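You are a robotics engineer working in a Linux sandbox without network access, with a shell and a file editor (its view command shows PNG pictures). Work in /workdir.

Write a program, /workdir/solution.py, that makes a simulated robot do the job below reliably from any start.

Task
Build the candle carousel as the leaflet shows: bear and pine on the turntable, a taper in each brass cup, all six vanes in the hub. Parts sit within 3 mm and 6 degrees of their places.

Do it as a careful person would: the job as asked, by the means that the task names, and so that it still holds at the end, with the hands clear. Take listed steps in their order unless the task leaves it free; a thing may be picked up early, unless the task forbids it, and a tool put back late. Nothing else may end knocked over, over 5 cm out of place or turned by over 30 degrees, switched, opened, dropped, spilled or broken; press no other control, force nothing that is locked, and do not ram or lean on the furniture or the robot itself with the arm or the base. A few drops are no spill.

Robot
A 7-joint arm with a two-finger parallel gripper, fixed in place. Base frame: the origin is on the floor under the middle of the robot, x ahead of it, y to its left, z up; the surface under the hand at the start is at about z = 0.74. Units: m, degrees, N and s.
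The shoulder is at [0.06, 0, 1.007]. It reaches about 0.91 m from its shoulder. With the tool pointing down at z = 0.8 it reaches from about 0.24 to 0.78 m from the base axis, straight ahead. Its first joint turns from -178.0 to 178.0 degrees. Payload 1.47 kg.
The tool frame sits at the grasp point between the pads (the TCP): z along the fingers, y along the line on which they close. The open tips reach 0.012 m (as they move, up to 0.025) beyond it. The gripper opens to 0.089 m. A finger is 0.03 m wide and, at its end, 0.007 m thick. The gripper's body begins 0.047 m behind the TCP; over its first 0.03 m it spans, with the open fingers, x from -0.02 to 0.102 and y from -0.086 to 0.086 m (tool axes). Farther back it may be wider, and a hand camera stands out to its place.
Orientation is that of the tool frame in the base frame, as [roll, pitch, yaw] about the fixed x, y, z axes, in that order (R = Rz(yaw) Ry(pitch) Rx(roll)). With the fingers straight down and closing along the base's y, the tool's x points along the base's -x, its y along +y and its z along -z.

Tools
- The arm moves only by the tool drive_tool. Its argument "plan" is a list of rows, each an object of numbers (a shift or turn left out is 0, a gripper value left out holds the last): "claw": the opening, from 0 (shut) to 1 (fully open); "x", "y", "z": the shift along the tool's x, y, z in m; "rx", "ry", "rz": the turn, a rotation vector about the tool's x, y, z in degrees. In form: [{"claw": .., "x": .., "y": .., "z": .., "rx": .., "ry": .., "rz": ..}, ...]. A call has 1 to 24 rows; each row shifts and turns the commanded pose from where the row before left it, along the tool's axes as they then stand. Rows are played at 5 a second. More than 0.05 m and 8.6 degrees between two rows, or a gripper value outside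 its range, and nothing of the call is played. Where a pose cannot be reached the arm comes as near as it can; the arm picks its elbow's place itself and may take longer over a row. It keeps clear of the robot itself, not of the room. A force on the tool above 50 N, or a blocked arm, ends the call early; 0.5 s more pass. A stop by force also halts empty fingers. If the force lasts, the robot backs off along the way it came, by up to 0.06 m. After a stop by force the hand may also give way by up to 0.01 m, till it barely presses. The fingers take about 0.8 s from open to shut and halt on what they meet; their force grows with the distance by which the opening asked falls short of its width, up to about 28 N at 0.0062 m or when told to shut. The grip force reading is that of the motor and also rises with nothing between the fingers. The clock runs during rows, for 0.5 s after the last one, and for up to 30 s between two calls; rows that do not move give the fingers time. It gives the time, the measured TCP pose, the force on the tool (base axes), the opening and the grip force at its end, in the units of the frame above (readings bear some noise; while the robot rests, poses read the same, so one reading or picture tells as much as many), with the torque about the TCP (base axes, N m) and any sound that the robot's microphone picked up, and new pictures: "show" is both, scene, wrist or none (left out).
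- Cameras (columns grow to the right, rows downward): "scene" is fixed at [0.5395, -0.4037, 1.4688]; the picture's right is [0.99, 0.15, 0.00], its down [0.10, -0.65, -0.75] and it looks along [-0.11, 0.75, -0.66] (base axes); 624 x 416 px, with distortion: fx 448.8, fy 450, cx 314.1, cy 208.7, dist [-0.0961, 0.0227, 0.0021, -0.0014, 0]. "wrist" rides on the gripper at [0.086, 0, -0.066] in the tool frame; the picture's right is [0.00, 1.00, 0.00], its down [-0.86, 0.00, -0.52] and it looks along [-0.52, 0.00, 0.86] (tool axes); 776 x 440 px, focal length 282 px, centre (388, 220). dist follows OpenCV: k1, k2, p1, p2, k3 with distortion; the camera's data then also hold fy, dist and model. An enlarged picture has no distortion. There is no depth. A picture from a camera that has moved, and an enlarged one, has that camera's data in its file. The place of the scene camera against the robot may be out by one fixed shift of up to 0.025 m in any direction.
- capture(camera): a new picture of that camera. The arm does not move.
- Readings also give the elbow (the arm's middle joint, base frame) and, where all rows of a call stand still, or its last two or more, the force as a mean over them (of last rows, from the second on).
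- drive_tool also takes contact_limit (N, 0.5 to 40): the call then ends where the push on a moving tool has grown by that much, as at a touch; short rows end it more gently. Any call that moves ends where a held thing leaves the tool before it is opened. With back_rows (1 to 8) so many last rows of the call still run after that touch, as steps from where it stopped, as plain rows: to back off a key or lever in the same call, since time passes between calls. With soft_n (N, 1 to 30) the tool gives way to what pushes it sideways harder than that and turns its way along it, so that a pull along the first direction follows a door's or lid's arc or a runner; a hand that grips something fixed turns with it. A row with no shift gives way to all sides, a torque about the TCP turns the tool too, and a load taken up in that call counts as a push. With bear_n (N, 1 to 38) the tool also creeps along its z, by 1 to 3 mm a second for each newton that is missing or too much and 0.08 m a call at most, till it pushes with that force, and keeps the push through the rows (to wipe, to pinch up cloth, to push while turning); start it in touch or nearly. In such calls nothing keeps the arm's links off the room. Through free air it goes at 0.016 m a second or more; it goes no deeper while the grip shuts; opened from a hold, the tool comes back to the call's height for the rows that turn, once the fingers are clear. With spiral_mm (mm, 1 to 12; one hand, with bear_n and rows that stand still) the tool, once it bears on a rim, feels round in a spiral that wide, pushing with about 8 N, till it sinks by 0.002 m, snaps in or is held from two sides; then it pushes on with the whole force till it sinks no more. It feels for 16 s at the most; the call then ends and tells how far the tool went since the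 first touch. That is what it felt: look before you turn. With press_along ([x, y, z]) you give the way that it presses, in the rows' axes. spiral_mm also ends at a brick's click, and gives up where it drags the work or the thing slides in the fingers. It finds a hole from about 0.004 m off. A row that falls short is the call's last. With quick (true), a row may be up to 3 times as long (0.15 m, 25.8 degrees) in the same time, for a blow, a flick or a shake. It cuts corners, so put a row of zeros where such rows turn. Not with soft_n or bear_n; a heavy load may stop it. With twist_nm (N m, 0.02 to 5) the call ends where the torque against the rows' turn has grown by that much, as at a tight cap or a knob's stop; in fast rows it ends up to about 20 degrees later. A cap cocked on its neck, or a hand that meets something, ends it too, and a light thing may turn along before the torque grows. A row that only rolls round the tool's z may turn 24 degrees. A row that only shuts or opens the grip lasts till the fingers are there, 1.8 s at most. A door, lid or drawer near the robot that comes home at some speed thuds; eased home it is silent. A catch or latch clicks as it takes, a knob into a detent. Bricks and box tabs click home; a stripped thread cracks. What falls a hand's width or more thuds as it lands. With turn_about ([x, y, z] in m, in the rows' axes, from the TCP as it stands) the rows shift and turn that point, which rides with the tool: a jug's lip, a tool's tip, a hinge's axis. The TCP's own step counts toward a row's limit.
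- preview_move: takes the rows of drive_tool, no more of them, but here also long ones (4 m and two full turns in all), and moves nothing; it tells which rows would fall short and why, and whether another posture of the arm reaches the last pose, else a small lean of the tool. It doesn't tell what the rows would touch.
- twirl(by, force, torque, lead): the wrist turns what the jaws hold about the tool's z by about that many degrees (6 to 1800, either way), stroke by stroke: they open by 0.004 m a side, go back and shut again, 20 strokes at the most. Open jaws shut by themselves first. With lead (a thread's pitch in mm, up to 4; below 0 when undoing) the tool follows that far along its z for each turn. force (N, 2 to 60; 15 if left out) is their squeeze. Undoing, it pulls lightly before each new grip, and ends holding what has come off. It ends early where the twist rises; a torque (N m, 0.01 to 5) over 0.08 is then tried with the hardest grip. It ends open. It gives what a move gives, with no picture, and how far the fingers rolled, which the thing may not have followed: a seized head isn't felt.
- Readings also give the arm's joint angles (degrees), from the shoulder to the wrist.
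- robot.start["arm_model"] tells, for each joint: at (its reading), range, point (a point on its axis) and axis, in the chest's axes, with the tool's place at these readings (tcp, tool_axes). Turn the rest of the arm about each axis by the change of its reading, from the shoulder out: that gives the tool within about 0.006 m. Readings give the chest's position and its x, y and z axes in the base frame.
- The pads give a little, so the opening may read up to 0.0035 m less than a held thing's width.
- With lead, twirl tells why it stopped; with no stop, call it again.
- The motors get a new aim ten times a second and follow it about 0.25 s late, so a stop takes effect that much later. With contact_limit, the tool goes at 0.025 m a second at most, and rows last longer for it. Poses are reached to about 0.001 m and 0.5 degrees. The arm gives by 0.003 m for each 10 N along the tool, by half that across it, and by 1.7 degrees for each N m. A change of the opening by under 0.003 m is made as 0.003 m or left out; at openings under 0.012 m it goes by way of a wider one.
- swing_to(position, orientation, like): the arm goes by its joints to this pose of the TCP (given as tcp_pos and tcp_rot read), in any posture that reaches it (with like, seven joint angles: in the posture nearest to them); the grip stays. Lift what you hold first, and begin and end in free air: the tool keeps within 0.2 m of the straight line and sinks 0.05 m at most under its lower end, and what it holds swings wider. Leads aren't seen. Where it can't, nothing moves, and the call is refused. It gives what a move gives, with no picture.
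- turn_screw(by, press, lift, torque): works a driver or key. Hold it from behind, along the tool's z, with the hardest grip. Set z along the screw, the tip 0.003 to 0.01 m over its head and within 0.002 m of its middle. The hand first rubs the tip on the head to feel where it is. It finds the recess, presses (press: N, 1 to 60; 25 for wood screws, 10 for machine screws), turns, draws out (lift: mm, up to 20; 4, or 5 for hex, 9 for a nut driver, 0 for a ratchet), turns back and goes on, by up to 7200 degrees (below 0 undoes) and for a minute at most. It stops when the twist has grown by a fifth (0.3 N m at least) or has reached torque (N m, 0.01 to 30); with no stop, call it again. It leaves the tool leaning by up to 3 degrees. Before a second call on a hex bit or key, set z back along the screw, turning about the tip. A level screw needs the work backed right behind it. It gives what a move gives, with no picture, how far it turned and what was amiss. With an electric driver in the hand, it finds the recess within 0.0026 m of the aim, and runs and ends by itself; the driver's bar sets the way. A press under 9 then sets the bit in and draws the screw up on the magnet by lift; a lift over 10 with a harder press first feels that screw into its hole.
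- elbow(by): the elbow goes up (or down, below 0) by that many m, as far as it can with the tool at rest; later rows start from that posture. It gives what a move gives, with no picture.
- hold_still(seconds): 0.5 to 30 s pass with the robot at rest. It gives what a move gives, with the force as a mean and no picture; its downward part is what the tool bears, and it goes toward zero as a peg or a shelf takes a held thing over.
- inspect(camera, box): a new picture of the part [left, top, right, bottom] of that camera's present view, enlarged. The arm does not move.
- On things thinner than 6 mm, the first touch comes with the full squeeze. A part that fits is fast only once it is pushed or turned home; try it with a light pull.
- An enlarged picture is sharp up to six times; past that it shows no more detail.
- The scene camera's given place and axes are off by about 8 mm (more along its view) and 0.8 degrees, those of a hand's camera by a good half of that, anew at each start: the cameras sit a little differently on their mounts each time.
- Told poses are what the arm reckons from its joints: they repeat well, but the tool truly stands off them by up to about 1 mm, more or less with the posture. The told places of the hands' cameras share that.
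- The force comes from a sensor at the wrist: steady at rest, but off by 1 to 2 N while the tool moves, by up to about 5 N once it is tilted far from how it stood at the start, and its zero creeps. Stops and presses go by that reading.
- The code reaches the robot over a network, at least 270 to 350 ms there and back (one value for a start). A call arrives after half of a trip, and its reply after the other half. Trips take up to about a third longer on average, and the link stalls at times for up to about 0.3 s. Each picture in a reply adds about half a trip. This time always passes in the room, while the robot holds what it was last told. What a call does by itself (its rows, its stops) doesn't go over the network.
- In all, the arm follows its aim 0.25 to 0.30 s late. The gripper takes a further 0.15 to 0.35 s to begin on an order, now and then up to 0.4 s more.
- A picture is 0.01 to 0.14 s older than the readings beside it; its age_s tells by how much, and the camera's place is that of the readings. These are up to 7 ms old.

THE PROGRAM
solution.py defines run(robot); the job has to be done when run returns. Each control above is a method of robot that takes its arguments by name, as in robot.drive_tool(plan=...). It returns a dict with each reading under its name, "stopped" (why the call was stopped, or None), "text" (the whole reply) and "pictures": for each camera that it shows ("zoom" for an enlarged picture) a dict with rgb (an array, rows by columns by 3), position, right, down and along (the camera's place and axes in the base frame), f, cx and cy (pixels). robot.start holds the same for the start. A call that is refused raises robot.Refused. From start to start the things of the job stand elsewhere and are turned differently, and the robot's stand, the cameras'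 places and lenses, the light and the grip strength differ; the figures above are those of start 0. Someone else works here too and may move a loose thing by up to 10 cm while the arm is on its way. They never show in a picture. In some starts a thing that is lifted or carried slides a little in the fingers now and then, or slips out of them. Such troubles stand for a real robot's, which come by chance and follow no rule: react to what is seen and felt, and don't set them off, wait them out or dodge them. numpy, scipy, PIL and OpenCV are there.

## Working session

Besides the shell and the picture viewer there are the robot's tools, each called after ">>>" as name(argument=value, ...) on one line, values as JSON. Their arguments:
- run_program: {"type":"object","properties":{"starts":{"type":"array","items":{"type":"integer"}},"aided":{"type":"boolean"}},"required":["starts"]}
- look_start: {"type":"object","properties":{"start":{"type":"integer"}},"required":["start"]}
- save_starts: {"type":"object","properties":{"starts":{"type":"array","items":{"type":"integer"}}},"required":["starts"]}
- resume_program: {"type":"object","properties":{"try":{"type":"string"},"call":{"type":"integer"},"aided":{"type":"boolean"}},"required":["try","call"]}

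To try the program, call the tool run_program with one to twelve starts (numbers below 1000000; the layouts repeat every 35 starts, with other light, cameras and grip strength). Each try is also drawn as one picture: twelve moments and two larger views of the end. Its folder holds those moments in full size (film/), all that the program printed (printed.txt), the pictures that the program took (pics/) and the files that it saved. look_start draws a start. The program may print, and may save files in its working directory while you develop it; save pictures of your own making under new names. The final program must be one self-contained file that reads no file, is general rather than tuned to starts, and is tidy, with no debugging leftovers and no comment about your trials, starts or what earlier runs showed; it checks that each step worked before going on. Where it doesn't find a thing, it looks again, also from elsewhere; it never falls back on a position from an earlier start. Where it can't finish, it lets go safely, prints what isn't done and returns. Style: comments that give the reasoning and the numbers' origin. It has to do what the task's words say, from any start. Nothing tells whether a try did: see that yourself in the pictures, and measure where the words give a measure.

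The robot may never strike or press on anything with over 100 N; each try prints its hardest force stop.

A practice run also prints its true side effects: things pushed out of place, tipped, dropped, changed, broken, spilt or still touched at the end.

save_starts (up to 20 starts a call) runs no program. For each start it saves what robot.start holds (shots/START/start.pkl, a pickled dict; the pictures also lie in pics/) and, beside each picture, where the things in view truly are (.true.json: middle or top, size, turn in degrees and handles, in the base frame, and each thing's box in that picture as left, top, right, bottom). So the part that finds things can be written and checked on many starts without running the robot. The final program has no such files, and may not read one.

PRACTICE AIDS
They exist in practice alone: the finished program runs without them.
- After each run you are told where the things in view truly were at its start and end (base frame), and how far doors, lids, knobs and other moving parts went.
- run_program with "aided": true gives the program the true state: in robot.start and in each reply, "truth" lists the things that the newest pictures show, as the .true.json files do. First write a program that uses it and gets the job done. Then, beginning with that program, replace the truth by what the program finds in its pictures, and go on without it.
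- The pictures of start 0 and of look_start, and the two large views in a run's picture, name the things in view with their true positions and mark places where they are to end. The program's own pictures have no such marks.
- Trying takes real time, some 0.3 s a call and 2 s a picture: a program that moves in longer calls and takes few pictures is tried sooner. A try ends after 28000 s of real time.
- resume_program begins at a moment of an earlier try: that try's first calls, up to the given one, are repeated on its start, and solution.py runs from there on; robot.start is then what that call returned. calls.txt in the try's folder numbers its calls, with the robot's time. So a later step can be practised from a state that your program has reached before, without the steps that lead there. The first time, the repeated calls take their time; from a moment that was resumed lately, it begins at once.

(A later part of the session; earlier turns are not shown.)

```bash
cd /workdir; ls; ls dev src runs; ls runs/009_start0; cat runs/009_start0/printed.txt | head -150
```

```text
dev
pics
runs
shots
solution.py
src
start0
dev:
e1.py
e2.py
e3.py
e4.py
e5.py
g1.pkl
g1.py
g2.py
geo.py
kin0.py
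m0.jpg
m1.jpg
m2.jpg
mont.py
show.py
v.jpg
v2.jpg
v3.jpg
xlib.py

runs:
002_start1
004_start0
005_start0
006_start0
008_start0
009_start0

src:
10_geometry.py
20_shape.py
bear_h.pkl
bear_in.pkl
bear_out.pkl
calls.txt
film
film.png
hub_h.pkl
hub_in.pkl
hub_out.pkl
pics
pine_h.pkl
pine_in.pkl
pine_out.pkl
printed.txt
solution.py
taper0_h.pkl
taper0_in.pkl
taper0_out.pkl
taper1_h.pkl
taper1_in.pkl
taper1_out.pkl
taper2_h.pkl
taper2_in.pkl
taper2_out.pkl
tt_h.pkl
tt_in.pkl
tt_out.pkl
vane0_h.pkl
vane0_in.pkl
vane0_out.pkl
vane1_h.pkl
vane1_in.pkl
vane1_out.pkl
vane2_h.pkl
vane2_in.pkl
vane2_out.pkl
grip 0.024 0.024 0.1 [0.0, 0.0, 0.0] 1.7
go [0.0348 0.4911 1.02  ] err [0.3 0.  0.4] deg 0.00 t 2.7 F [-0.2, 0.0, -0.1] [92.1, 2.6, 0.8, 105.0, -0.1, 72.3, -87.1]
swing [-0.0032  0.6645  1.02  ] [ 0.1  0.3 -0.1] [95. 50.  0. 34. -0. 96.  4.] [96.0, 49.7, -1.7, 34.8, 1.3, 95.4, 3.8] 5.7
go [-0.0032  0.6645  0.9218] err [ 0.1 -0.1 -0.3] deg 0.12 t 7.3 F [0.0, -0.1, 0.0] [96.0, 43.6, -1.0, 61.6, 0.7, 74.7, 3.9]
go [-0.0032  0.6645  0.9018] err [ 0.2  0.  -0.5] deg 0.21 t 9.1 F [0.0, 0.0, 0.1] [95.9, 44.0, -0.8, 64.2, 0.6, 71.7, 3.9]
grip 0 0.01 28.3 [0.1, -0.2, 0.0] 10.7
go [-0.0032  0.6645  0.9318] err [ 0.1 -0.1 -0.1] deg 0.12 t 12.3 F [0.0, 0.1, -0.9] [95.8, 43.4, -0.6, 60.2, 0.4, 76.2, 4.0]
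go [-0.0032  0.6645  1.08  ] err [  0.3  -1.5 -49.4] deg 0.06 t 14.0 F [-0.1, -0.2, -0.3] [95.4, 56.3, 0.0, 21.0, 0.0, 102.7, 4.2]
swing [0.3407 0.3363 1.08  ] [ 0.3 -0.2 -0.1] [ 50.  -8.   0. 107.   0.  81.  10.] [48.6, -7.9, 1.5, 107.0, 0.0, 81.0, 9.9] 16.7
go [0.3407 0.3363 0.9878] err [-0.2 -0.4  0.1] deg 0.36 t 18.6 F [0.0, 0.0, -0.6] [48.0, -6.7, 2.1, 120.9, 0.0, 65.9, 9.9]
go [0.3407 0.3363 0.9778] err [-0.2 -0.5 -0. ] deg 0.36 t 20.2 F [0.0, 0.1, -0.4] [47.9, -6.4, 2.2, 122.2, 0.0, 64.3, 9.9]
  z above 0.047985647392390085
stopped stopped in row 2: the force on the tool changed by as much as was asked; the commanded pose now lies on the row's line, as far along as the tool got clock: 23.5
tcp_pos: [0.3413, 0.3369, 0.9294]
tcp_rot: [179.8, 0.0, 40.3]
wrist_force: [0.0, -0.1, 0.6]
torque: [0.04, -0.01, 0.0]
width: 0.0096
grasp_force: 28.3
joint angles: [47.6, -3.4, 2.6, 127.2, -0.1, 56.2, 10.0]
elbow: [0.0821, 0.0279, 1.3031]
joints allow a turn about the tool's z of: [160.
  z above -0.00041435260760991355
clock: 24.8 | tcp_pos: [0.3413, 0.3369, 0.9294] | tcp_rot: [179.8, 0.0, 40.3] | wrist_force: [0.0, -0.1, 0.3] | mean force: [0.06, -0.05, 0.33] | torque: [0.03, -0.01, 0.0] | width: 0.0096 | grasp_force: 27.6 | joint angles: [47.6, -3.3, 2.6, 127.2, -0.1, 56.2, 10.0] | elbow: [0.0821, 0.0279, 1.3031] | chest position: [0.0001, -0.0, 1.0067] | chest axes: [[1.0, 0.0, 0.0], [0.0, 1.0, 0.0], [0.0, 0.0, 1.0]]
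grip 0.018000000000000002 0.018 0.1 [0.0, -0.1, 0.2] 26.7
go [0.3412 0.337  0.9794] err [-0.7 -0.8  0.3] deg 0.41 t 27.9 F [-0.4, 0.0, -0.2] [47.2, -6.4, 2.9, 121.9, 0.3, 64.5, 10.1]
[('carousel base', [0.341, 0.336, 0.779], -38.0, 0), ('carousel turntable', [0.341, 0.336, 0.843], 20.0, 0)]
grip 0.022 0.0221 0.2 [-0.1, -0.1, 0.0] 29.6
swing [0.1282 0.5964 0.95  ] [-0.   0.3  0.4] [ 93.  15.   0. 110. -51.  46.  95.] [89.9, 15.3, 3.4, 109.5, -52.1, 47.2, 95.9] 32.7
go [0.1282 0.5964 0.8149] err [-0.3  0.3  0.4] deg 0.20 t 34.3 F [0.0, 1.1, -0.6] [93.2, 29.1, -2.1, 111.1, -65.3, 36.8, 113.8]
go [0.1282 0.5964 0.7949] err [-0.4  0.1  0.2] deg 0.14 t 36.1 F [-0.1, 0.8, -0.7] [93.5, 31.7, -2.6, 110.5, -67.3, 35.6, 116.4]
grip 0 0.0079 28.0 [-0.1, 0.8, -0.7] 37.9
go [0.1282 0.5964 0.8249] err [ 0.3 -0.4 -0.6] deg 0.22 t 39.5 F [0.0, 0.7, -0.9] [92.7, 27.9, -1.4, 111.4, -64.4, 37.3, 112.5]
go [0.1282 0.5964 1.05  ] err [ 0.4 -0.7 -1.2] deg 0.27 t 41.6 F [0.2, 0.9, -0.9] [89.0, 9.6, 5.7, 101.9, -44.3, 57.1, 84.4]
swing [0.3719 0.3646 1.05  ] [-0.2 -0.4 -0.5] [ 64.  21.   0.  79. -29. 107. 133.] [64.8, 21.4, -0.4, 79.5, -28.6, 107.3, 132.7] 43.6
go [0.3719 0.3646 0.8409] err [-0.2 -0.6 -0.2] deg 0.14 t 46.1 F [-1.5, 0.2, -0.5] [62.9, 31.3, -0.1, 98.6, -28.4, 81.0, 145.1]
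go [0.3719 0.3646 0.8309] err [ 0.1 -0.1  0.8] deg 0.00 t 47.8 F [-0.8, 0.5, 1.2] [62.9, 32.3, -0.2, 98.6, -28.6, 80.1, 145.6]
  z above 0.0027539929165193433
stopped stopped in row 1: the force on the tool changed by as much as was asked; the commanded pose now lies on the row's line, as far along as the tool got clock: 49.2
tcp_pos: [0.3722, 0.3649, 0.8283]
tcp_rot: [179.9, -40.0, -70.0]
wrist_force: [-1.0, 0.3, 0.6]
torque: [-0.01, -0.21, 0.09]
width: 0.0079
grasp_force: 27.3
joint angles: [62.9, 32.7, -0.2, 98.5, -28.6, 79.8, 145.7]
elbow: [0.1521, 0.18, 1.2248]
joints allow a turn about the tool's z of: 
  z above -0.0006460070834806153
clock: 50.5 | tcp_pos: [0.3722, 0.3649, 0.8284] | tcp_rot: [179.9, -40.0, -70.0] | wrist_force: [-1.3, 0.1, 0.1] | mean force: [-1.23, 0.16, 0.2] | torque: [-0.01, -0.19, 0.08] | width: 0.0079 | grasp_force: 28.2 | joint angles: [62.8, 32.7, -0.2, 98.5, -28.5, 79.8, 145.7] | elbow: [0.1528, 0.1802, 1.2249] | chest position: [0.0001, -0.0, 1.0067] | chest axes: [[1.0, 0.0, 0.0], [0.0, 1.0, 0.0], [0.0, 0.0, 1.0]]
grip 0.016 0.0161 0.1 [-1.4, 0.2, -0.3] 52.4
go [0.3613 0.3951 0.8666] err [-0.5 -1.1 -0.3] deg 0.10 t 53.6 F [-1.2, 0.2, -0.6] [64.9, 33.3, 0.6, 90.8, -27.1, 87.2, 144.5]
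[('carousel base', [0.341, 0.336, 0.779], -38.0, 0), ('carousel turntable', [0.341, 0.336, 0.843], 21.0, 0), ('fretwork pine', [0.377, 0.35, 0.808], -70.0, 0), ('carousel leaflet', [0.627, 0.488, 0.873], -29.0, 0)]
grip 0.022 0.0221 0.1 [-1.4, 0.1, -0.5] 55.5
go [0.3613 0.3951 0.95  ] err [-0.7 -0.3  0.2] deg 0.22 t 56.9 F [-1.6, 0.0, -0.5] [65.6, 28.3, 0.5, 84.8, -26.8, 97.1, 140.0]
swing [0.2929 0.6876 0.95  ] [-0.1  0.4 -0.1] [ 73.  31.   0.  92. -39.  25.  56.] [72.9, 31.0, 0.3, 91.5, -40.1, 25.6, 56.9] 59.6
go [0.2929 0.6876 0.8049] err [0.3 0.  0.9] deg 0.14 t 62.0 F [0.3, 0.6, -0.9] [79.9, 45.8, -11.5, 91.3, -51.2, 11.1, 74.4]
go [0.2929 0.6876 0.7849] err [-0.2  0.1 -0.1] deg 0.14 t 64.6 F [0.1, 0.6, -0.6] [81.3, 48.6, -13.6, 90.3, -52.3, 9.2, 77.1]
grip 0 0.0079 27.5 [0.1, 0.7, -0.7] 66.3
go [0.2929 0.6876 0.8149] err [-0.2 -0.2 -0. ] deg 0.14 t 67.9 F [0.1, 0.8, -0.9] [79.6, 44.5, -10.8, 91.8, -50.6, 11.8, 73.3]
go [0.2929 0.6876 1.05  ] err [-0.5  0.1  0.2] deg 0.14 t 70.1 F [0.1, 0.7, -0.6] [70.5, 25.6, 5.3, 84.3, -32.5, 37.5, 46.8]
swing [0.2986 0.3379 1.05  ] [ 0.5 -0.2  0.3] [ 70.  10.   0.  94. -25. 107. 140.] [69.8, 10.4, 0.6, 93.9, -25.6, 107.1, 139.7] 73.0
go [0.2986 0.3379 0.8309] err [-0.  -0.5 -0.9] deg 0.13 t 75.4 F [-1.7, 0.1, -0.4] [67.4, 23.3, 1.1, 112.7, -26.2, 77.5, 152.0]
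stopped stopped in row 1: the force on the tool changed by as much as was asked; the commanded pose now lies on the row's line, as far along as the tool got clock: 77.4
tcp_pos: [0.2987, 0.338, 0.8219]
tcp_rot: [179.9, -39.9, -69.9]
wrist_force: [-1.4, 0.2, -0.5]
torque: [-0.01, -0.18, 0.08]
width: 0.0079
grasp_force: 28.0
joint angles: [67.4, 24.3, 1.1, 112.8, -26.3, 76.5, 152.4]
elbow: [0.124, 0.1561, 1.2517]
joints allow a turn about the tool's z of:
  z above 0.0029539929165193213
clock: 78.7 | tcp_pos: [0.2987, 0.3382, 0.8221] | tcp_rot: [179.9, -39.9, -69.9] | wrist_force: [-1.5, 0.2, -0.5] | mean force: [-1.45, 0.25, -0.54] | torque: [-0.02, -0.19, 0.09] | width: 0.0079 | grasp_force: 27.7 | joint angles: [67.4, 24.3, 1.1, 112.8, -26.3, 76.5, 152.4] | elbow: [0.1238, 0.1562, 1.253] | chest position: [0.0001, -0.0, 1.0067] | chest axes: [[1.0, 0.0, 0.0], [0.0, 1.0, 0.0], [0.0, 0.0, 1.0]]
grip 0.016 0.0163 0.1 [-1.4, 0.2, -0.4] 80.6
go [0.2878 0.3681 0.8603] err [-0.5 -0.   0.4] deg 0.10 t 81.8 F [-1.4, -0.2, -0.4] [69.2, 24.5, 2.2, 105.2, -24.6, 84.1, 151.4]
[('carousel base', [0.341, 0.336, 0.779], -38.0, 0), ('carousel turntable', [0.341, 0.336, 0.843], 19.0, 0), ('fretwork bear', [0.302, 0.327, 0.796], 110.0, 0), ('fretwork pine', [0.378, 0.349, 0.808], -72.0, 0)]
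grip 0.032 0.0324 0.0 [-1.4, 0.2, -0.4] 83.7
go [0.2878 0.3681 0.92  ] err [-0.4 -0.  -0.2] deg 0.14 t 85.0 F [-1.1, -0.1, -0.4] [69.4, 19.9, 2.5, 101.8, -24.1, 91.6, 148.4]
swing [0.6737 0.0235 0.92  ] [ 0.8 -0.2  0.1] [ 2. 30.  0. 83. -0. 66.  2.] [2.8, 30.6, -0.8, 82.8, 0.4, 66.7, 2.0] 88.9
go [0.6737 0.0235 0.843 ] err [-0.  -0.   0.1] deg 0.32 t 90.3 F [-0.2, -0.1, -0.2] [2.8, 35.2, -0.8, 88.6, 0.4, 56.5, 2.0]
go [0.6737 0.0235 0.823 ] err [ 0.3 -0.2  0.3] deg 0.23 t 92.2 F [0.0, 0.0, 0.3] [2.8, 36.7, -0.7, 89.5, 0.5, 53.9, 2.0]
grip 0 0.0175 27.9 [-0.1, 0.1, 0.3] 94.0
go [0.6737 0.0235 0.853 ] err [-0.1 -0.   0.5] deg 0.27 t 95.7 F [0.0, 0.0, -0.2] [2.8, 34.3, -0.8, 88.2, 0.4, 57.7, 2.0]
go [0.6737 0.0235 1.05  ] err [ 0.1 -0.1 -0.8] deg 0.27 t 98.3 F [0.0, -0.1, 0.0] [2.7, 30.5, -0.7, 61.9, 0.3, 87.8, 2.1]
swing [0.3984 0.4108 1.05  ] [-0.7  0.5 -0.7] [ 51.  11.   0.  90.  -0.  79. -62.] [47.7, 10.6, 3.2, 90.4, -0.5, 79.1, -61.3] 100.6
go [0.3984 0.4108 0.863 ] err [ 0.2 -0.2  0.3] deg 0.05 t 103.6 F [-0.1, -0.1, 0.0] [46.5, 18.6, 4.4, 111.0, -1.8, 50.5, -60.5]
go [0.3984 0.4108 0.853 ] err [-0.1  0.5  0.1] deg 0.11 t 105.3 F [-0.1, 0.0, -0.2] [49.0, 19.5, 1.8, 111.5, -0.8, 49.2, -61.2]
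  z above 0.011139999999999928
go [0.3984 0.4108 0.839 ] err [0.2 0.  0.5] deg 0.11 t 106.7 F [0.2, -0.2, 0.4] [48.8, 20.7, 1.9, 112.1, -1.0, 47.2, -61.1]
  z above -0.0024600000000000177
clock: 108.0 | tcp_pos: [0.3982, 0.411, 0.8395] | tcp_rot: [-180.0, 0.1, 112.3] | wrist_force: [0.1, -0.1, 0.3] | mean force: [0.11, -0.12, 0.28] | torque: [0.0, 0.02, 0.01] | width: 0.0175 | grasp_force: 27.5 | joint angles: [48.8, 20.7, 1.9, 112.2, -1.0, 47.2, -61.1] | elbow: [0.1589, 0.116, 1.2621] | chest position: [0.0001, -0.0, 1.0067] | chest axes: [[1.0, 0.0, 0.0], [0.0, 1.0, 0.0], [0.0, 0.0, 1.0]]
grip 0.026 0.0264 0.0 [0.0, -0.1, 0.1] 109.9
go [0.3984 0.4108 0.889 ] err [-0.2 -0.2 -0.2] deg 0.15 t 111.1 F [0.1, 0.0, -0.2] [48.3, 16.4, 2.4, 109.4, -0.9, 54.3, -61.1]
[('carousel base', [0.394, 0.334, 0.779], -31.0, 0), ('carousel turntable', [0.394, 0.334, 0.843], 48.0, 0), ('fretwork bear', [0.365, 0.306, 0.796], 144.0, 0), ('fretwork pine', [0.421, 0.364, 0.808], -46.0, 0), ('beeswax taper', [0.398, 0.412, 0.805], 82.0, 0), ('carousel leaflet', [0.627, 0.488, 0.873], -29.0, 0)]
grip 0.032 0.0316 0.2 [-0.1, 0.0, 0.0] 113.0
go [0.3984 0.4108 0.92  ] err [0.3 0.6 0.6] deg 0.05 t 114.0 F [0.0, 0.0, 0.2] [48.1, 14.3, 2.7, 106.8, -0.8, 58.9, -61.2]
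swing [0.7012 0.0712 0.92  ] [-0.1 -0.6 -0.3] [ 6. 38.  0. 72. -0. 71.  6.] [6.5, 37.7, -0.3, 71.6, 0.3, 70.9, 5.9] 116.5
go [0.7012 0.0712 0.843 ] err [ 0.3  0.4 -0.5] deg 0.27 t 117.9 F [0.2, 0.0, 0.0] [6.5, 41.7, -0.3, 77.8, 0.4, 60.7, 5.9]
go [0.7012 0.0712 0.823 ] err [-0.4  0.1  0.2] deg 0.27 t 119.7 F [-0.1, 0.0, 0.2] [6.5, 42.9, -0.3, 79.0, 0.4, 58.3, 5.9]
grip 0 0.018 28.1 [-0.1, 0.0, 0.4] 121.6
go [0.7012 0.0712 0.853 ] err [ 0.5  0.4 -0.2] deg 0.27 t 123.2 F [-0.1, 0.1, -0.2] [6.5, 41.1, -0.3, 77.1, 0.3, 62.0, 5.9]
go [0.7012 0.0712 1.05  ] err [-0.2  0.4 -0.9] deg 0.44 t 125.0 F [0.3, 0.0, -0.8] [6.4, 42.4, -0.2, 42.3, 0.3, 95.6, 6.1]
swing [0.2474 0.349  1.05  ] [-0.7  0.2  0.1] [ 62. -16.   0. 120.   0.  76. -50.] [59.8, -16.2, 1.6, 119.9, 0.7, 76.3, -51.2] 127.7
go [0.2474 0.349  0.863 ] err [ 0.2 -0.6 -0.2] deg 0.27 t 130.0 F [-0.2, 0.2, -0.2] [58.4, -4.9, 3.2, 141.1, 0.7, 43.8, -51.2]
go [0.2474 0.349  0.853 ] err [ 0.3 -0.5  0. ] deg 0.27 t 131.7 F [0.0, 0.0, 0.0] [58.3, -3.7, 3.3, 141.7, 0.6, 42.1, -51.2]
  z above 0.011039999999999939
go [0.2474 0.349  0.839 ] err [0.4 0.2 0. ] deg 0.27 t 133.1 F [0.0, 0.1, 0.0] [58.2, -1.8, 3.4, 142.4, 0.5, 39.5, -51.1]
  z above -0.0029600000000000737
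clock: 134.4 | tcp_pos: [0.2473, 0.3491, 0.839] | tcp_rot: [-179.8, -0.1, 112.4] | wrist_force: [0.0, 0.0, -0.1] | mean force: [-0.01, 0.04, -0.09] | torque: [-0.01, 0.01, 0.01] | width: 0.0175 | grasp_force: 27.1 | joint angles: [58.3, -1.8, 3.4, 142.4, 0.5, 39.5, -51.0] | elbow: [0.0798, 0.038, 1.302] | chest position: [0.0001, -0.0, 1.0067] | chest axes: [[1.0, 0.0, 0.0], [0.0, 1.0, 0.0], [0.0, 0.0, 1.0]]
grip 0.026 0.0264 0.2 [0.0, 0.1, 0.1] 136.4
go [0.2474 0.349  0.889 ] err [-0.2 -0.1  0.4] deg 0.27 t 137.6 F [0.0, 0.3, 0.1] [57.9, -7.9, 3.7, 139.3, 0.9, 48.5, -51.4]
[('carousel base', [0.394, 0.334, 0.779], -31.0, 0), ('carousel turntable', [0.394, 0.334, 0.843], 48.0, 0), ('fretwork bear', [0.365, 0.306, 0.796], 144.0, 0), ('fretwork pine', [0.421, 0.364, 0.808], -46.0, 0), ('beeswax taper', [0.398, 0.412, 0.805], 82.0, 0)]
grip 0.032 0.0316 0.1 [-0.2, 0.0, 0.1] 139.5
go [0.2474 0.349  0.92  ] err [ 0.3 -0.1 -0.3] deg 0.21 t 140.5 F [0.0, -0.2, 0.1] [57.7, -10.7, 3.8, 136.6, 1.1, 54.1, -51.6]
swing [0.7287 0.1189 0.92  ] [-0.4  0.7  0.2] [10. 48.  0. 55. -0. 77. 10.] [10.2, 47.5, -0.3, 55.1, 0.4, 77.3, 9.9] 143.9
go [0.7287 0.1189 0.843 ] err [ 0.7 -0.2  1. ] deg 0.21 t 145.9 F [-0.4, 0.2, 0.2] [10.2, 50.0, -0.3, 63.3, 0.4, 66.6, 9.8]
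go [0.7287 0.1189 0.823 ] err [ 0.  -0.3 -0.3] deg 0.21 t 147.9 F [-0.1, -0.2, 0.4] [10.2, 51.2, -0.2, 64.8, 0.4, 64.0, 9.8]
grip 0 0.018 27.4 [-0.2, -0.2, 0.6] 149.5
go [0.7287 0.1189 0.853 ] err [ 0.2 -0.1  0.1] deg 0.21 t 151.2 F [-0.1, 0.0, 0.2] [10.2, 49.4, -0.2, 62.8, 0.4, 67.7, 9.8]
go [0.7287 0.1189 1.05  ] err [ -1.   -0.2 -48.6] deg 0.21 t 153.0 F [-0.1, 0.0, 0.1] [10.2, 58.9, -1.0, 21.3, 1.0, 99.8, 9.9]
swing [0.3764 0.2491 1.05  ] [ 0.4 -0.3  0.1] [ 38. -15.   0. 119.   0.  76.  46.] [35.8, -14.9, 2.1, 118.7, 0.6, 76.1, 45.4] 155.9
go [0.3764 0.2491 0.863 ] err [-0.3 -0.2  0.4] deg 0.05 t 158.1 F [-0.2, 0.2, 0.2] [34.6, -3.9, 3.6, 140.0, 0.4, 43.9, 45.6]
go [0.3764 0.2491 0.853 ] err [-0.2  0.1  0. ] deg 0.05 t 159.8 F [-0.1, -0.1, 0.3] [34.5, -2.6, 3.7, 140.5, 0.2, 42.1, 45.7]
  z above 0.011039999999999939
go [0.3764 0.2491 0.839 ] err [-0.3 -0.1  0. ] deg 0.05 t 161.2 F [-0.2, -0.1, 0.2] [34.5, -0.8, 3.8, 141.3, 0.1, 39.5, 45.8]
  z above -0.0029600000000000737
clock: 162.5 | tcp_pos: [0.3761, 0.2491, 0.8393] | tcp_rot: [-179.9, 0.0, -7.7] | wrist_force: [-0.2, -0.1, 0.2] | mean force: [-0.21, -0.01, 0.17] | torque: [0.01, -0.02, 0.01] | width: 0.0175 | grasp_force: 27.7 | joint angles: [34.5, -0.8, 3.8, 141.2, 0.1, 39.5, 45.8] | elbow: [0.0981, 0.03, 1.3011] | chest position: [0.0001, -0.0, 1.0067] | chest axes: [[1.0, 0.0, 0.0], [0.0, 1.0, 0.0], [0.0, 0.0, 1.0]]
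grip 0.026 0.0264 0.1 [-0.2, 0.0, 0.4] 164.4
go [0.3764 0.2491 0.889 ] err [ 0.  -0.2  0.1] deg 0.15 t 165.6 F [-0.2, -0.1, 0.2] [34.2, -6.7, 3.9, 138.1, 0.6, 48.5, 45.4]
[('carousel base', [0.394, 0.334, 0.779], -31.0, 0), ('carousel turntable', [0.394, 0.334, 0.843], 48.0, 0), ('fretwork bear', [0.365, 0.306, 0.796], 144.0, 0), ('fretwork pine', [0.421, 0.364, 0.808], -46.0, 0), ('beeswax taper', [0.398, 0.412, 0.805], 82.0, 0), ('beeswax taper', [0.377, 0.249, 0.805], -37.0, 0)]
grip 0.07 0.0703 0.2 [-0.1, 0.0, 0.3] 167.9
go [0.3764 0.2491 0.92  ] err [0.3 0.1 0.5] deg 0.15 t 168.9 F [-0.2, -0.2, 0.2] [34.1, -9.5, 4.0, 135.3, 0.8, 54.0, 45.3]
swing [0.5603 0.2135 0.92  ] [-0.1  0.   0.2] [ 23.  16.   0. 104.  -0.  60. -28.] [24.1, 16.3, -1.1, 104.2, 0.4, 59.4, -27.9] 171.4
go [0.5603 0.2135 0.7856] err [0.5 0.2 0.6] deg 0.15 t 173.0 F [0.0, 0.1, 0.8] [23.5, 28.3, -0.4, 110.6, 0.5, 41.1, -28.0]
go [0.5603 0.2135 0.7656] err [-0.1 -0.2 -0.4] deg 0.11 t 174.8 F [-0.1, 0.0, 0.3] [23.4, 30.7, -0.3, 110.9, 0.4, 38.5, -28.0]
grip 0 0.0569 27.4 [-0.2, -0.2, 0.5] 177.0
go [0.5603 0.2135 0.7956] err [ 0.  -0.2  0.4] deg 0.05 t 178.6 F [-0.2, -0.1, 0.1] [23.3, 27.1, -0.3, 110.6, 0.2, 42.3, -27.8]
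go [0.5603 0.2135 1.02  ] err [-0.1  0.   0. ] deg 0.15 t 180.6 F [0.1, 0.0, -0.2] [22.5, 13.1, 0.7, 91.9, -0.1, 75.1, -27.5]
swing [0.3407 0.3363 1.02  ] [-0.6  0.4  0.7] [ 50.  -8.   0. 117.  -0.  71.  35.] [47.8, -7.7, 2.3, 116.6, 0.2, 71.1, 35.0] 182.9
go [0.3407 0.3363 0.9506] err [-0.4 -0.4  0.4] deg 0.14 t 184.5 F [0.1, 0.0, 0.2] [47.3, -4.9, 2.9, 125.2, 0.2, 59.8, 34.9]
go [0.3407 0.3363 0.9406] err [ 0.   0.3 -0.3] deg 0.17 t 186.2 F [0.1, 0.1, 0.1] [47.2, -4.1, 3.0, 126.1, 0.2, 58.1, 34.9]
  z above 0.011726048397744271
go [0.3407 0.3363 0.9256] err [0.4 0.  0.3] deg 0.14 t 187.6 F [0.2, 0.1, 0.4] [47.0, -3.2, 3.0, 127.6, 0.2, 55.6, 34.9]
  z above -0.0026739516022558085
clock: 188.9 | tcp_pos: [0.341, 0.3362, 0.926] | tcp_rot: [179.9, 0.0, 15.1] | wrist_force: [0.2, 0.1, 0.4] | mean force: [0.2, 0.08, 0.34] | torque: [-0.01, 0.03, 0.0] | width: 0.0569 | grasp_force: 27.5 | joint angles: [47.1, -3.2, 3.0, 127.6, 0.2, 55.7, 34.9] | elbow: [0.083, 0.028, 1.302] | chest position: [0.0001, -0.0, 1.0067] | chest axes: [[1.0, 0.0, 0.0], [0.0, 1.0, 0.0], [0.0, 0.0, 1.0]]
grip 0.064 0.0636 0.1 [0.2, 0.1, 0.6] 190.8
go [0.3407 0.3363 0.9756] err [ 0.  -0.4 -0.1] deg 0.17 t 192.0 F [0.2, 0.0, 0.1] [46.7, -6.2, 3.3, 122.4, 0.4, 63.9, 34.8]
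[('carousel base', [0.394, 0.334, 0.779], -31.0, 0), ('carousel turntable', [0.392, 0.335, 0.844], 45.0, 1), ('fretwork bear', [0.363, 0.307, 0.796], 143.0, 1), ('fretwork pine', [0.422, 0.363, 0.809], -48.0, 1), ('beeswax taper', [0.398, 0.412, 0.805], 82.0, 0), ('beeswax taper', [0.377, 0.249, 0.805], -37.0, 0)]
```

```bash
cd /workdir; cat dev/kin0.py; cat dev/e5.py
```

```text
import numpy as np, cv2, pickle, json, time
from scipy.spatial.transform import Rotation
def turn(v): return Rotation.from_rotvec(v).as_matrix()
def pose(R=np.eye(3), p=(0,0,0)):
    T=np.eye(4); T[:3,:3]=R; T[:3,3]=p; return T
def rot(axis,deg): return pose(turn(np.eye(3)['xyz'.index(axis)]*np.radians(deg)))
def shift(x=0,y=0,z=0): return pose(p=(x,y,z))
inv=np.linalg.inv
class Kin:
    def __init__(s,start):
        m=start['arm_model']; c=np.array(start['chest position'])
        s.at=np.radians(m['at']); s.pt=np.array(m['point'])+c; s.ax=np.array(m['axis']); s.ax/=np.linalg.norm(s.ax,axis=1)[:,None]
        s.tool=pose(Rotation.from_matrix(np.array(m['tool_axes']).T).as_matrix(),np.array(m['tcp'])+c)
        s.lim=np.radians(m['range'])
        s.K=np.array([np.cross(np.eye(3),a) for a in s.ax]); s.K2=s.K@s.K
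    def fk(s,q):
        n=len(q); R=np.tile(np.eye(3),(n,1,1)); t=np.zeros((n,3)); P=np.zeros((n,7,3)); A=np.zeros((n,7,3))
        for j in range(7):
            P[:,j]=R@s.pt[j]+t; A[:,j]=R@s.ax[j]
            d=(q[:,j]-s.at[j])[:,None,None]
            R=R@(np.eye(3)+np.sin(d)*s.K[j]+(1-np.cos(d))*s.K2[j]); t=P[:,j]-R@s.pt[j]
        T=np.tile(np.eye(4),(n,1,1)); T[:,:3,:3]=R@s.tool[:3,:3]; T[:,:3,3]=R@s.tool[:3,3]+t
        return T,P,A
    def ik(s,T,q3=0,seed=None):
        T=np.array(T).reshape(-1,4,4); n=len(T)
        if seed is None:
            w=T[:,:3,3]-0.25*T[:,:3,2]; az=np.arctan2(w[:,1],w[:,0]-s.pt[0,0])
            q=np.tile(np.radians([0,25,q3,85,0,60,0.]),(n,1)); q[:,0]=az
            F=s.fk(q)[0]; M=np.swapaxes(F[:,:3,:3],1,2)@T[:,:3,:3]
            q[:,6]=np.arctan2(M[:,1,0]-M[:,0,1],M[:,0,0]+M[:,1,1])
        else: q=np.array(seed,float).reshape(-1,7)*np.ones((n,1))
        for it in range(40):
            F,P,A=s.fk(q)
            e=np.c_[T[:,:3,3]-F[:,:3,3],0.2*Rotation.from_matrix(T[:,:3,:3]@np.swapaxes(F[:,:3,:3],1,2)).as_rotvec()]
            if np.abs(e).max()<1e-4: break
            J=np.concatenate([np.cross(A,F[:,None,:3,3]-P),0.2*A],2); J[:,2]=0
            d=np.linalg.solve(J@np.swapaxes(J,1,2)+1e-4*np.eye(7),(J@e[...,None]))[...,0]
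            q+=d/np.maximum(1,np.abs(d).max(1)/0.4)[:,None]
            q[:,3]=np.maximum(q[:,3],np.radians(24))
        if seed is None: q[:,6]=(q[:,6]+np.pi)%(2*np.pi)-np.pi
        ok=(np.linalg.norm(e,axis=1)<1e-3)&(q>s.lim[:,0]+0.1).all(1)&(q<s.lim[:,1]-0.1).all(1)
        return q,ok
MOUNT=pose(np.array([[0,1,0],[-0.856,0,-0.517],[-0.517,0,0.856]]).T,(0.0865,0,-0.0663))
MOUNT[:3,:3]=Rotation.from_matrix(MOUNT[:3,:3]).as_matrix()
def told(r): return pose(Rotation.from_euler('xyz',r['tcp_rot'],degrees=True).as_matrix(),r['tcp_pos'])
def down(yaw,tilt=0): return (rot('z',yaw)@rot('x',180)@rot('y',tilt))[:3,:3]
class Arm:
    def __init__(s,robot):
        s.r=robot; s.k=Kin(robot.start); s.take(robot.start); s.cmd=s.T.copy(); s.shots=[]
    def take(s,r):
        s.last=r; s.T=told(r); s.q=np.radians(r['joint angles']); return r
    def play(s,Ts,**kw):
        rows=[];c=s.cmd
        for T in Ts:
            d=inv(c)@T; w=np.degrees(Rotation.from_matrix(d[:3,:3]).as_rotvec())
            rows.append(dict(zip(('x','y','z','rx','ry','rz'),map(float,np.r_[d[:3,3],w])))); c=T
        for i in range(0,len(rows),24):
            r=s.take(s.r.drive_tool(plan=rows[i:i+24],**kw))
            if r['stopped']: print('stopped',r['stopped'],r['text'][:300]); s.cmd=s.T.copy(); return r
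        s.cmd=c; d=inv(c)@s.T
        e=np.linalg.norm(d[:3,3]); a=np.degrees(Rotation.from_matrix(d[:3,:3]).magnitude())
        print('go',np.round(c[:3,3],4),'err',np.round(s.T[:3,3]-c[:3,3],4)*1e3,'deg %.2f'%a,'t',r['clock'],'F',r['wrist_force'],r['joint angles'])
        if e>0.004: s.cmd=s.T.copy()
        return r
    def line(s,T,step=0.04,hold=0,**kw):
        w=Rotation.from_matrix(s.cmd[:3,:3].T@T[:3,:3]).as_rotvec(); d=T[:3,3]-s.cmd[:3,3]
        n=int(max(1,np.ceil(np.linalg.norm(d)/step),np.ceil(np.degrees(np.linalg.norm(w))/8)))
        return s.play([pose(s.cmd[:3,:3]@turn(w*t),s.cmd[:3,3]+d*t) for t in np.arange(1,n+1)/n]+[T]*hold,**kw)
    def swing(s,T,q3s=(0,40,-40,70,-70)):
        for q3 in q3s:
            q,ok=s.k.ik(T,q3)
            if ok[0]: break
        else: print('no ik',T[:3,3]); return None
        try: r=s.take(s.r.swing_to(position=T[:3,3].tolist(),orientation=Rotation.from_matrix(T[:3,:3]).as_euler('xyz',degrees=True).tolist(),like=np.degrees(q[0]).tolist()))
        except s.r.Refused as e:
            print('refused',e); return None
        s.cmd=T.copy(); print('swing',np.round(T[:3,3],4),np.round(s.T[:3,3]-T[:3,3],4)*1e3,np.round(np.degrees(q[0])),r['joint angles'],r['clock']); return r
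    def grip(s,w,hold=0):
        r=s.take(s.r.drive_tool(plan=[{'claw':float(min(1,max(0,w/0.089)))}]+[{'x':0}]*hold))
        print('grip',w,r['width'],r['grasp_force'],r['wrist_force'],r['clock']); return r
    def view(s,target,dist,yaw,tilt):
        R=down(yaw,tilt); return pose(R,np.array(target)-R@MOUNT[:3,2]*dist-R@MOUNT[:3,3])
    def shot(s,name,pt=None,half=None,cam='wrist'):
        if pt is None: r=s.r.capture(camera=cam)
        else:
            if cam=='wrist': C=s.T@MOUNT; f,cx,cy=282,388,220
            else:
                c=s.r.start['pictures']['scene']; C=pose(np.array([c['right'],c['down'],c['along']]).T,c['position']); f,cx,cy=c['f'],312,208
            q=(inv(C)@np.r_[pt,1])[:3]; u=cx+f*q[0]/q[2]; v=cy+f*q[1]/q[2]; h=max(cy/6,f*half/q[2]); w=h*cx/cy
            r=s.r.inspect(camera=cam,box=[int(x) for x in (max(0,u-w),max(0,v-h),min(2*cx,u+w),min(2*cy,v+h))])
        d=dict(pic=list(r['pictures'].values())[0],T=s.T.copy(),q=s.q.copy(),width=s.last['width'],truth=r.get('truth'))
        pickle.dump(d,open(name+'.pkl','wb')); return r
def things(robot,n,r=None): return [t for t in (r or robot.start)['truth'] if n in t['name']]
def tipz(w): return 0.012+np.sqrt(0.055**2-(w/2-0.009)**2)-0.04204
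def at(x,y,z,yaw): return shift(x/1e3,y/1e3,z/1e3)@rot('z',yaw)
def G(x,z,w,yaw=0,pitch=0): return shift(x/1e3,0,z/1e3)@pose(down(yaw,pitch))@shift(z=-tipz(w))
def up(T,z): return shift(z=z)@T
def run(robot):
    a=Arm(robot)
    def over(T,z=1.0):
        H=T.copy(); H[2,3]=max(z,T[2,3]); 
        c=a.cmd.copy()
        if c[2,3]<z: c[2,3]=z; a.line(c)
        return a.swing(H)
    def pick(O,g,w,z=1.0):
        T=O@g; a.grip(w+0.014); over(T,z); a.line(up(T,0.02)); a.line(T,hold=1,contact_limit=6); a.grip(0,1); a.line(up(T,0.03),step=0.01)
    def place(nm,O,g,w,h,half=0.04,z=1.0):
        T=O@g; over(up(T,h+0.02),z); a.line(up(T,h+0.006),hold=2); a.shot(nm+'_h',O[:3,3]+[0,0,h],half)
        r=a.line(up(T,h-0.004),contact_limit=4); print('  z above',a.T[2,3]-T[2,3])
        if not r['stopped']:
            r=a.line(up(T,-0.003),contact_limit=4); print('  z above',a.T[2,3]-T[2,3])
        print(robot.hold_still(seconds=0.5)['text'].replace('\n',' | '))
        a.shot(nm+'_in',O[:3,3]+[0,0,h],half); a.grip(w+0.008); a.line(a.cmd@shift(z=-0.05)); r=a.shot(nm+'_out')
        print([ (t['name'],t['centre'],t['yaw'],t['tilt']) for t in r['truth'] if t['centre'][2]>0.79 or 'base' in t['name']])
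    B=at(340.7,336.3,740,-37.75)
    g=G(0,137,0.01,20); pick(at(-3.15,664.5,740,71.26),g,0.01,1.02)
    TT=at(340.7,336.3,768,20); place('tt',TT,g,0.01,0.052,0.13,1.08)
    for nm,O,side,zz in(('pine',at(141.8,604.7,740,31.4),1,36),('bear',at(303.5,699.4,740,-132),-1,26)):
        g=G(0,zz,0.008,0 if nm=='pine' else 180,40); pick(O,g,0.008,0.95)
        place(nm,TT@shift(0.039*side,0,0.006)@rot('z',-90*side),g,0.008,0.006,0.05,1.05)
    for k in range(3):
        g=G(0,52,0.018); O=at(701.2,71.2,746,60.05)@shift(0.055*(k-1))@rot('z',-60)
        pick(O,g,0.018,0.92); place('taper%d'%k,B@rot('z',90+120*k)@shift(0.0942,0,0.025)@rot('z',(60,-60,60)[k]),g,0.018,0.015,0.05,1.05)
    g=G(0,4,0.056); pick(at(560.3,213.5,740,50.75),g,0.056,0.92)
    HB=at(340.7,336.3,768+135,15); place('hub',HB,g,0.056,0.016,0.04,1.02)
    g=G(19,2,0.008,180)
    V=shift(0.4256,0.1384,0.7647)@rot('z',-39.9)@rot('y',5)
    for k,O in enumerate([V,V@shift(y=0.065),shift(0.186,0.5675,0.7532)@rot('z',32.2)@rot('y',8.8)@rot('x',-31.8)]):
        pick(O,g,0.008,0.95); place('vane%d'%k,HB@rot('z',(120,240,0)[k]+60)@shift(0.0191,0,0.018),g,0.008,0.013,0.03,1.02)
```

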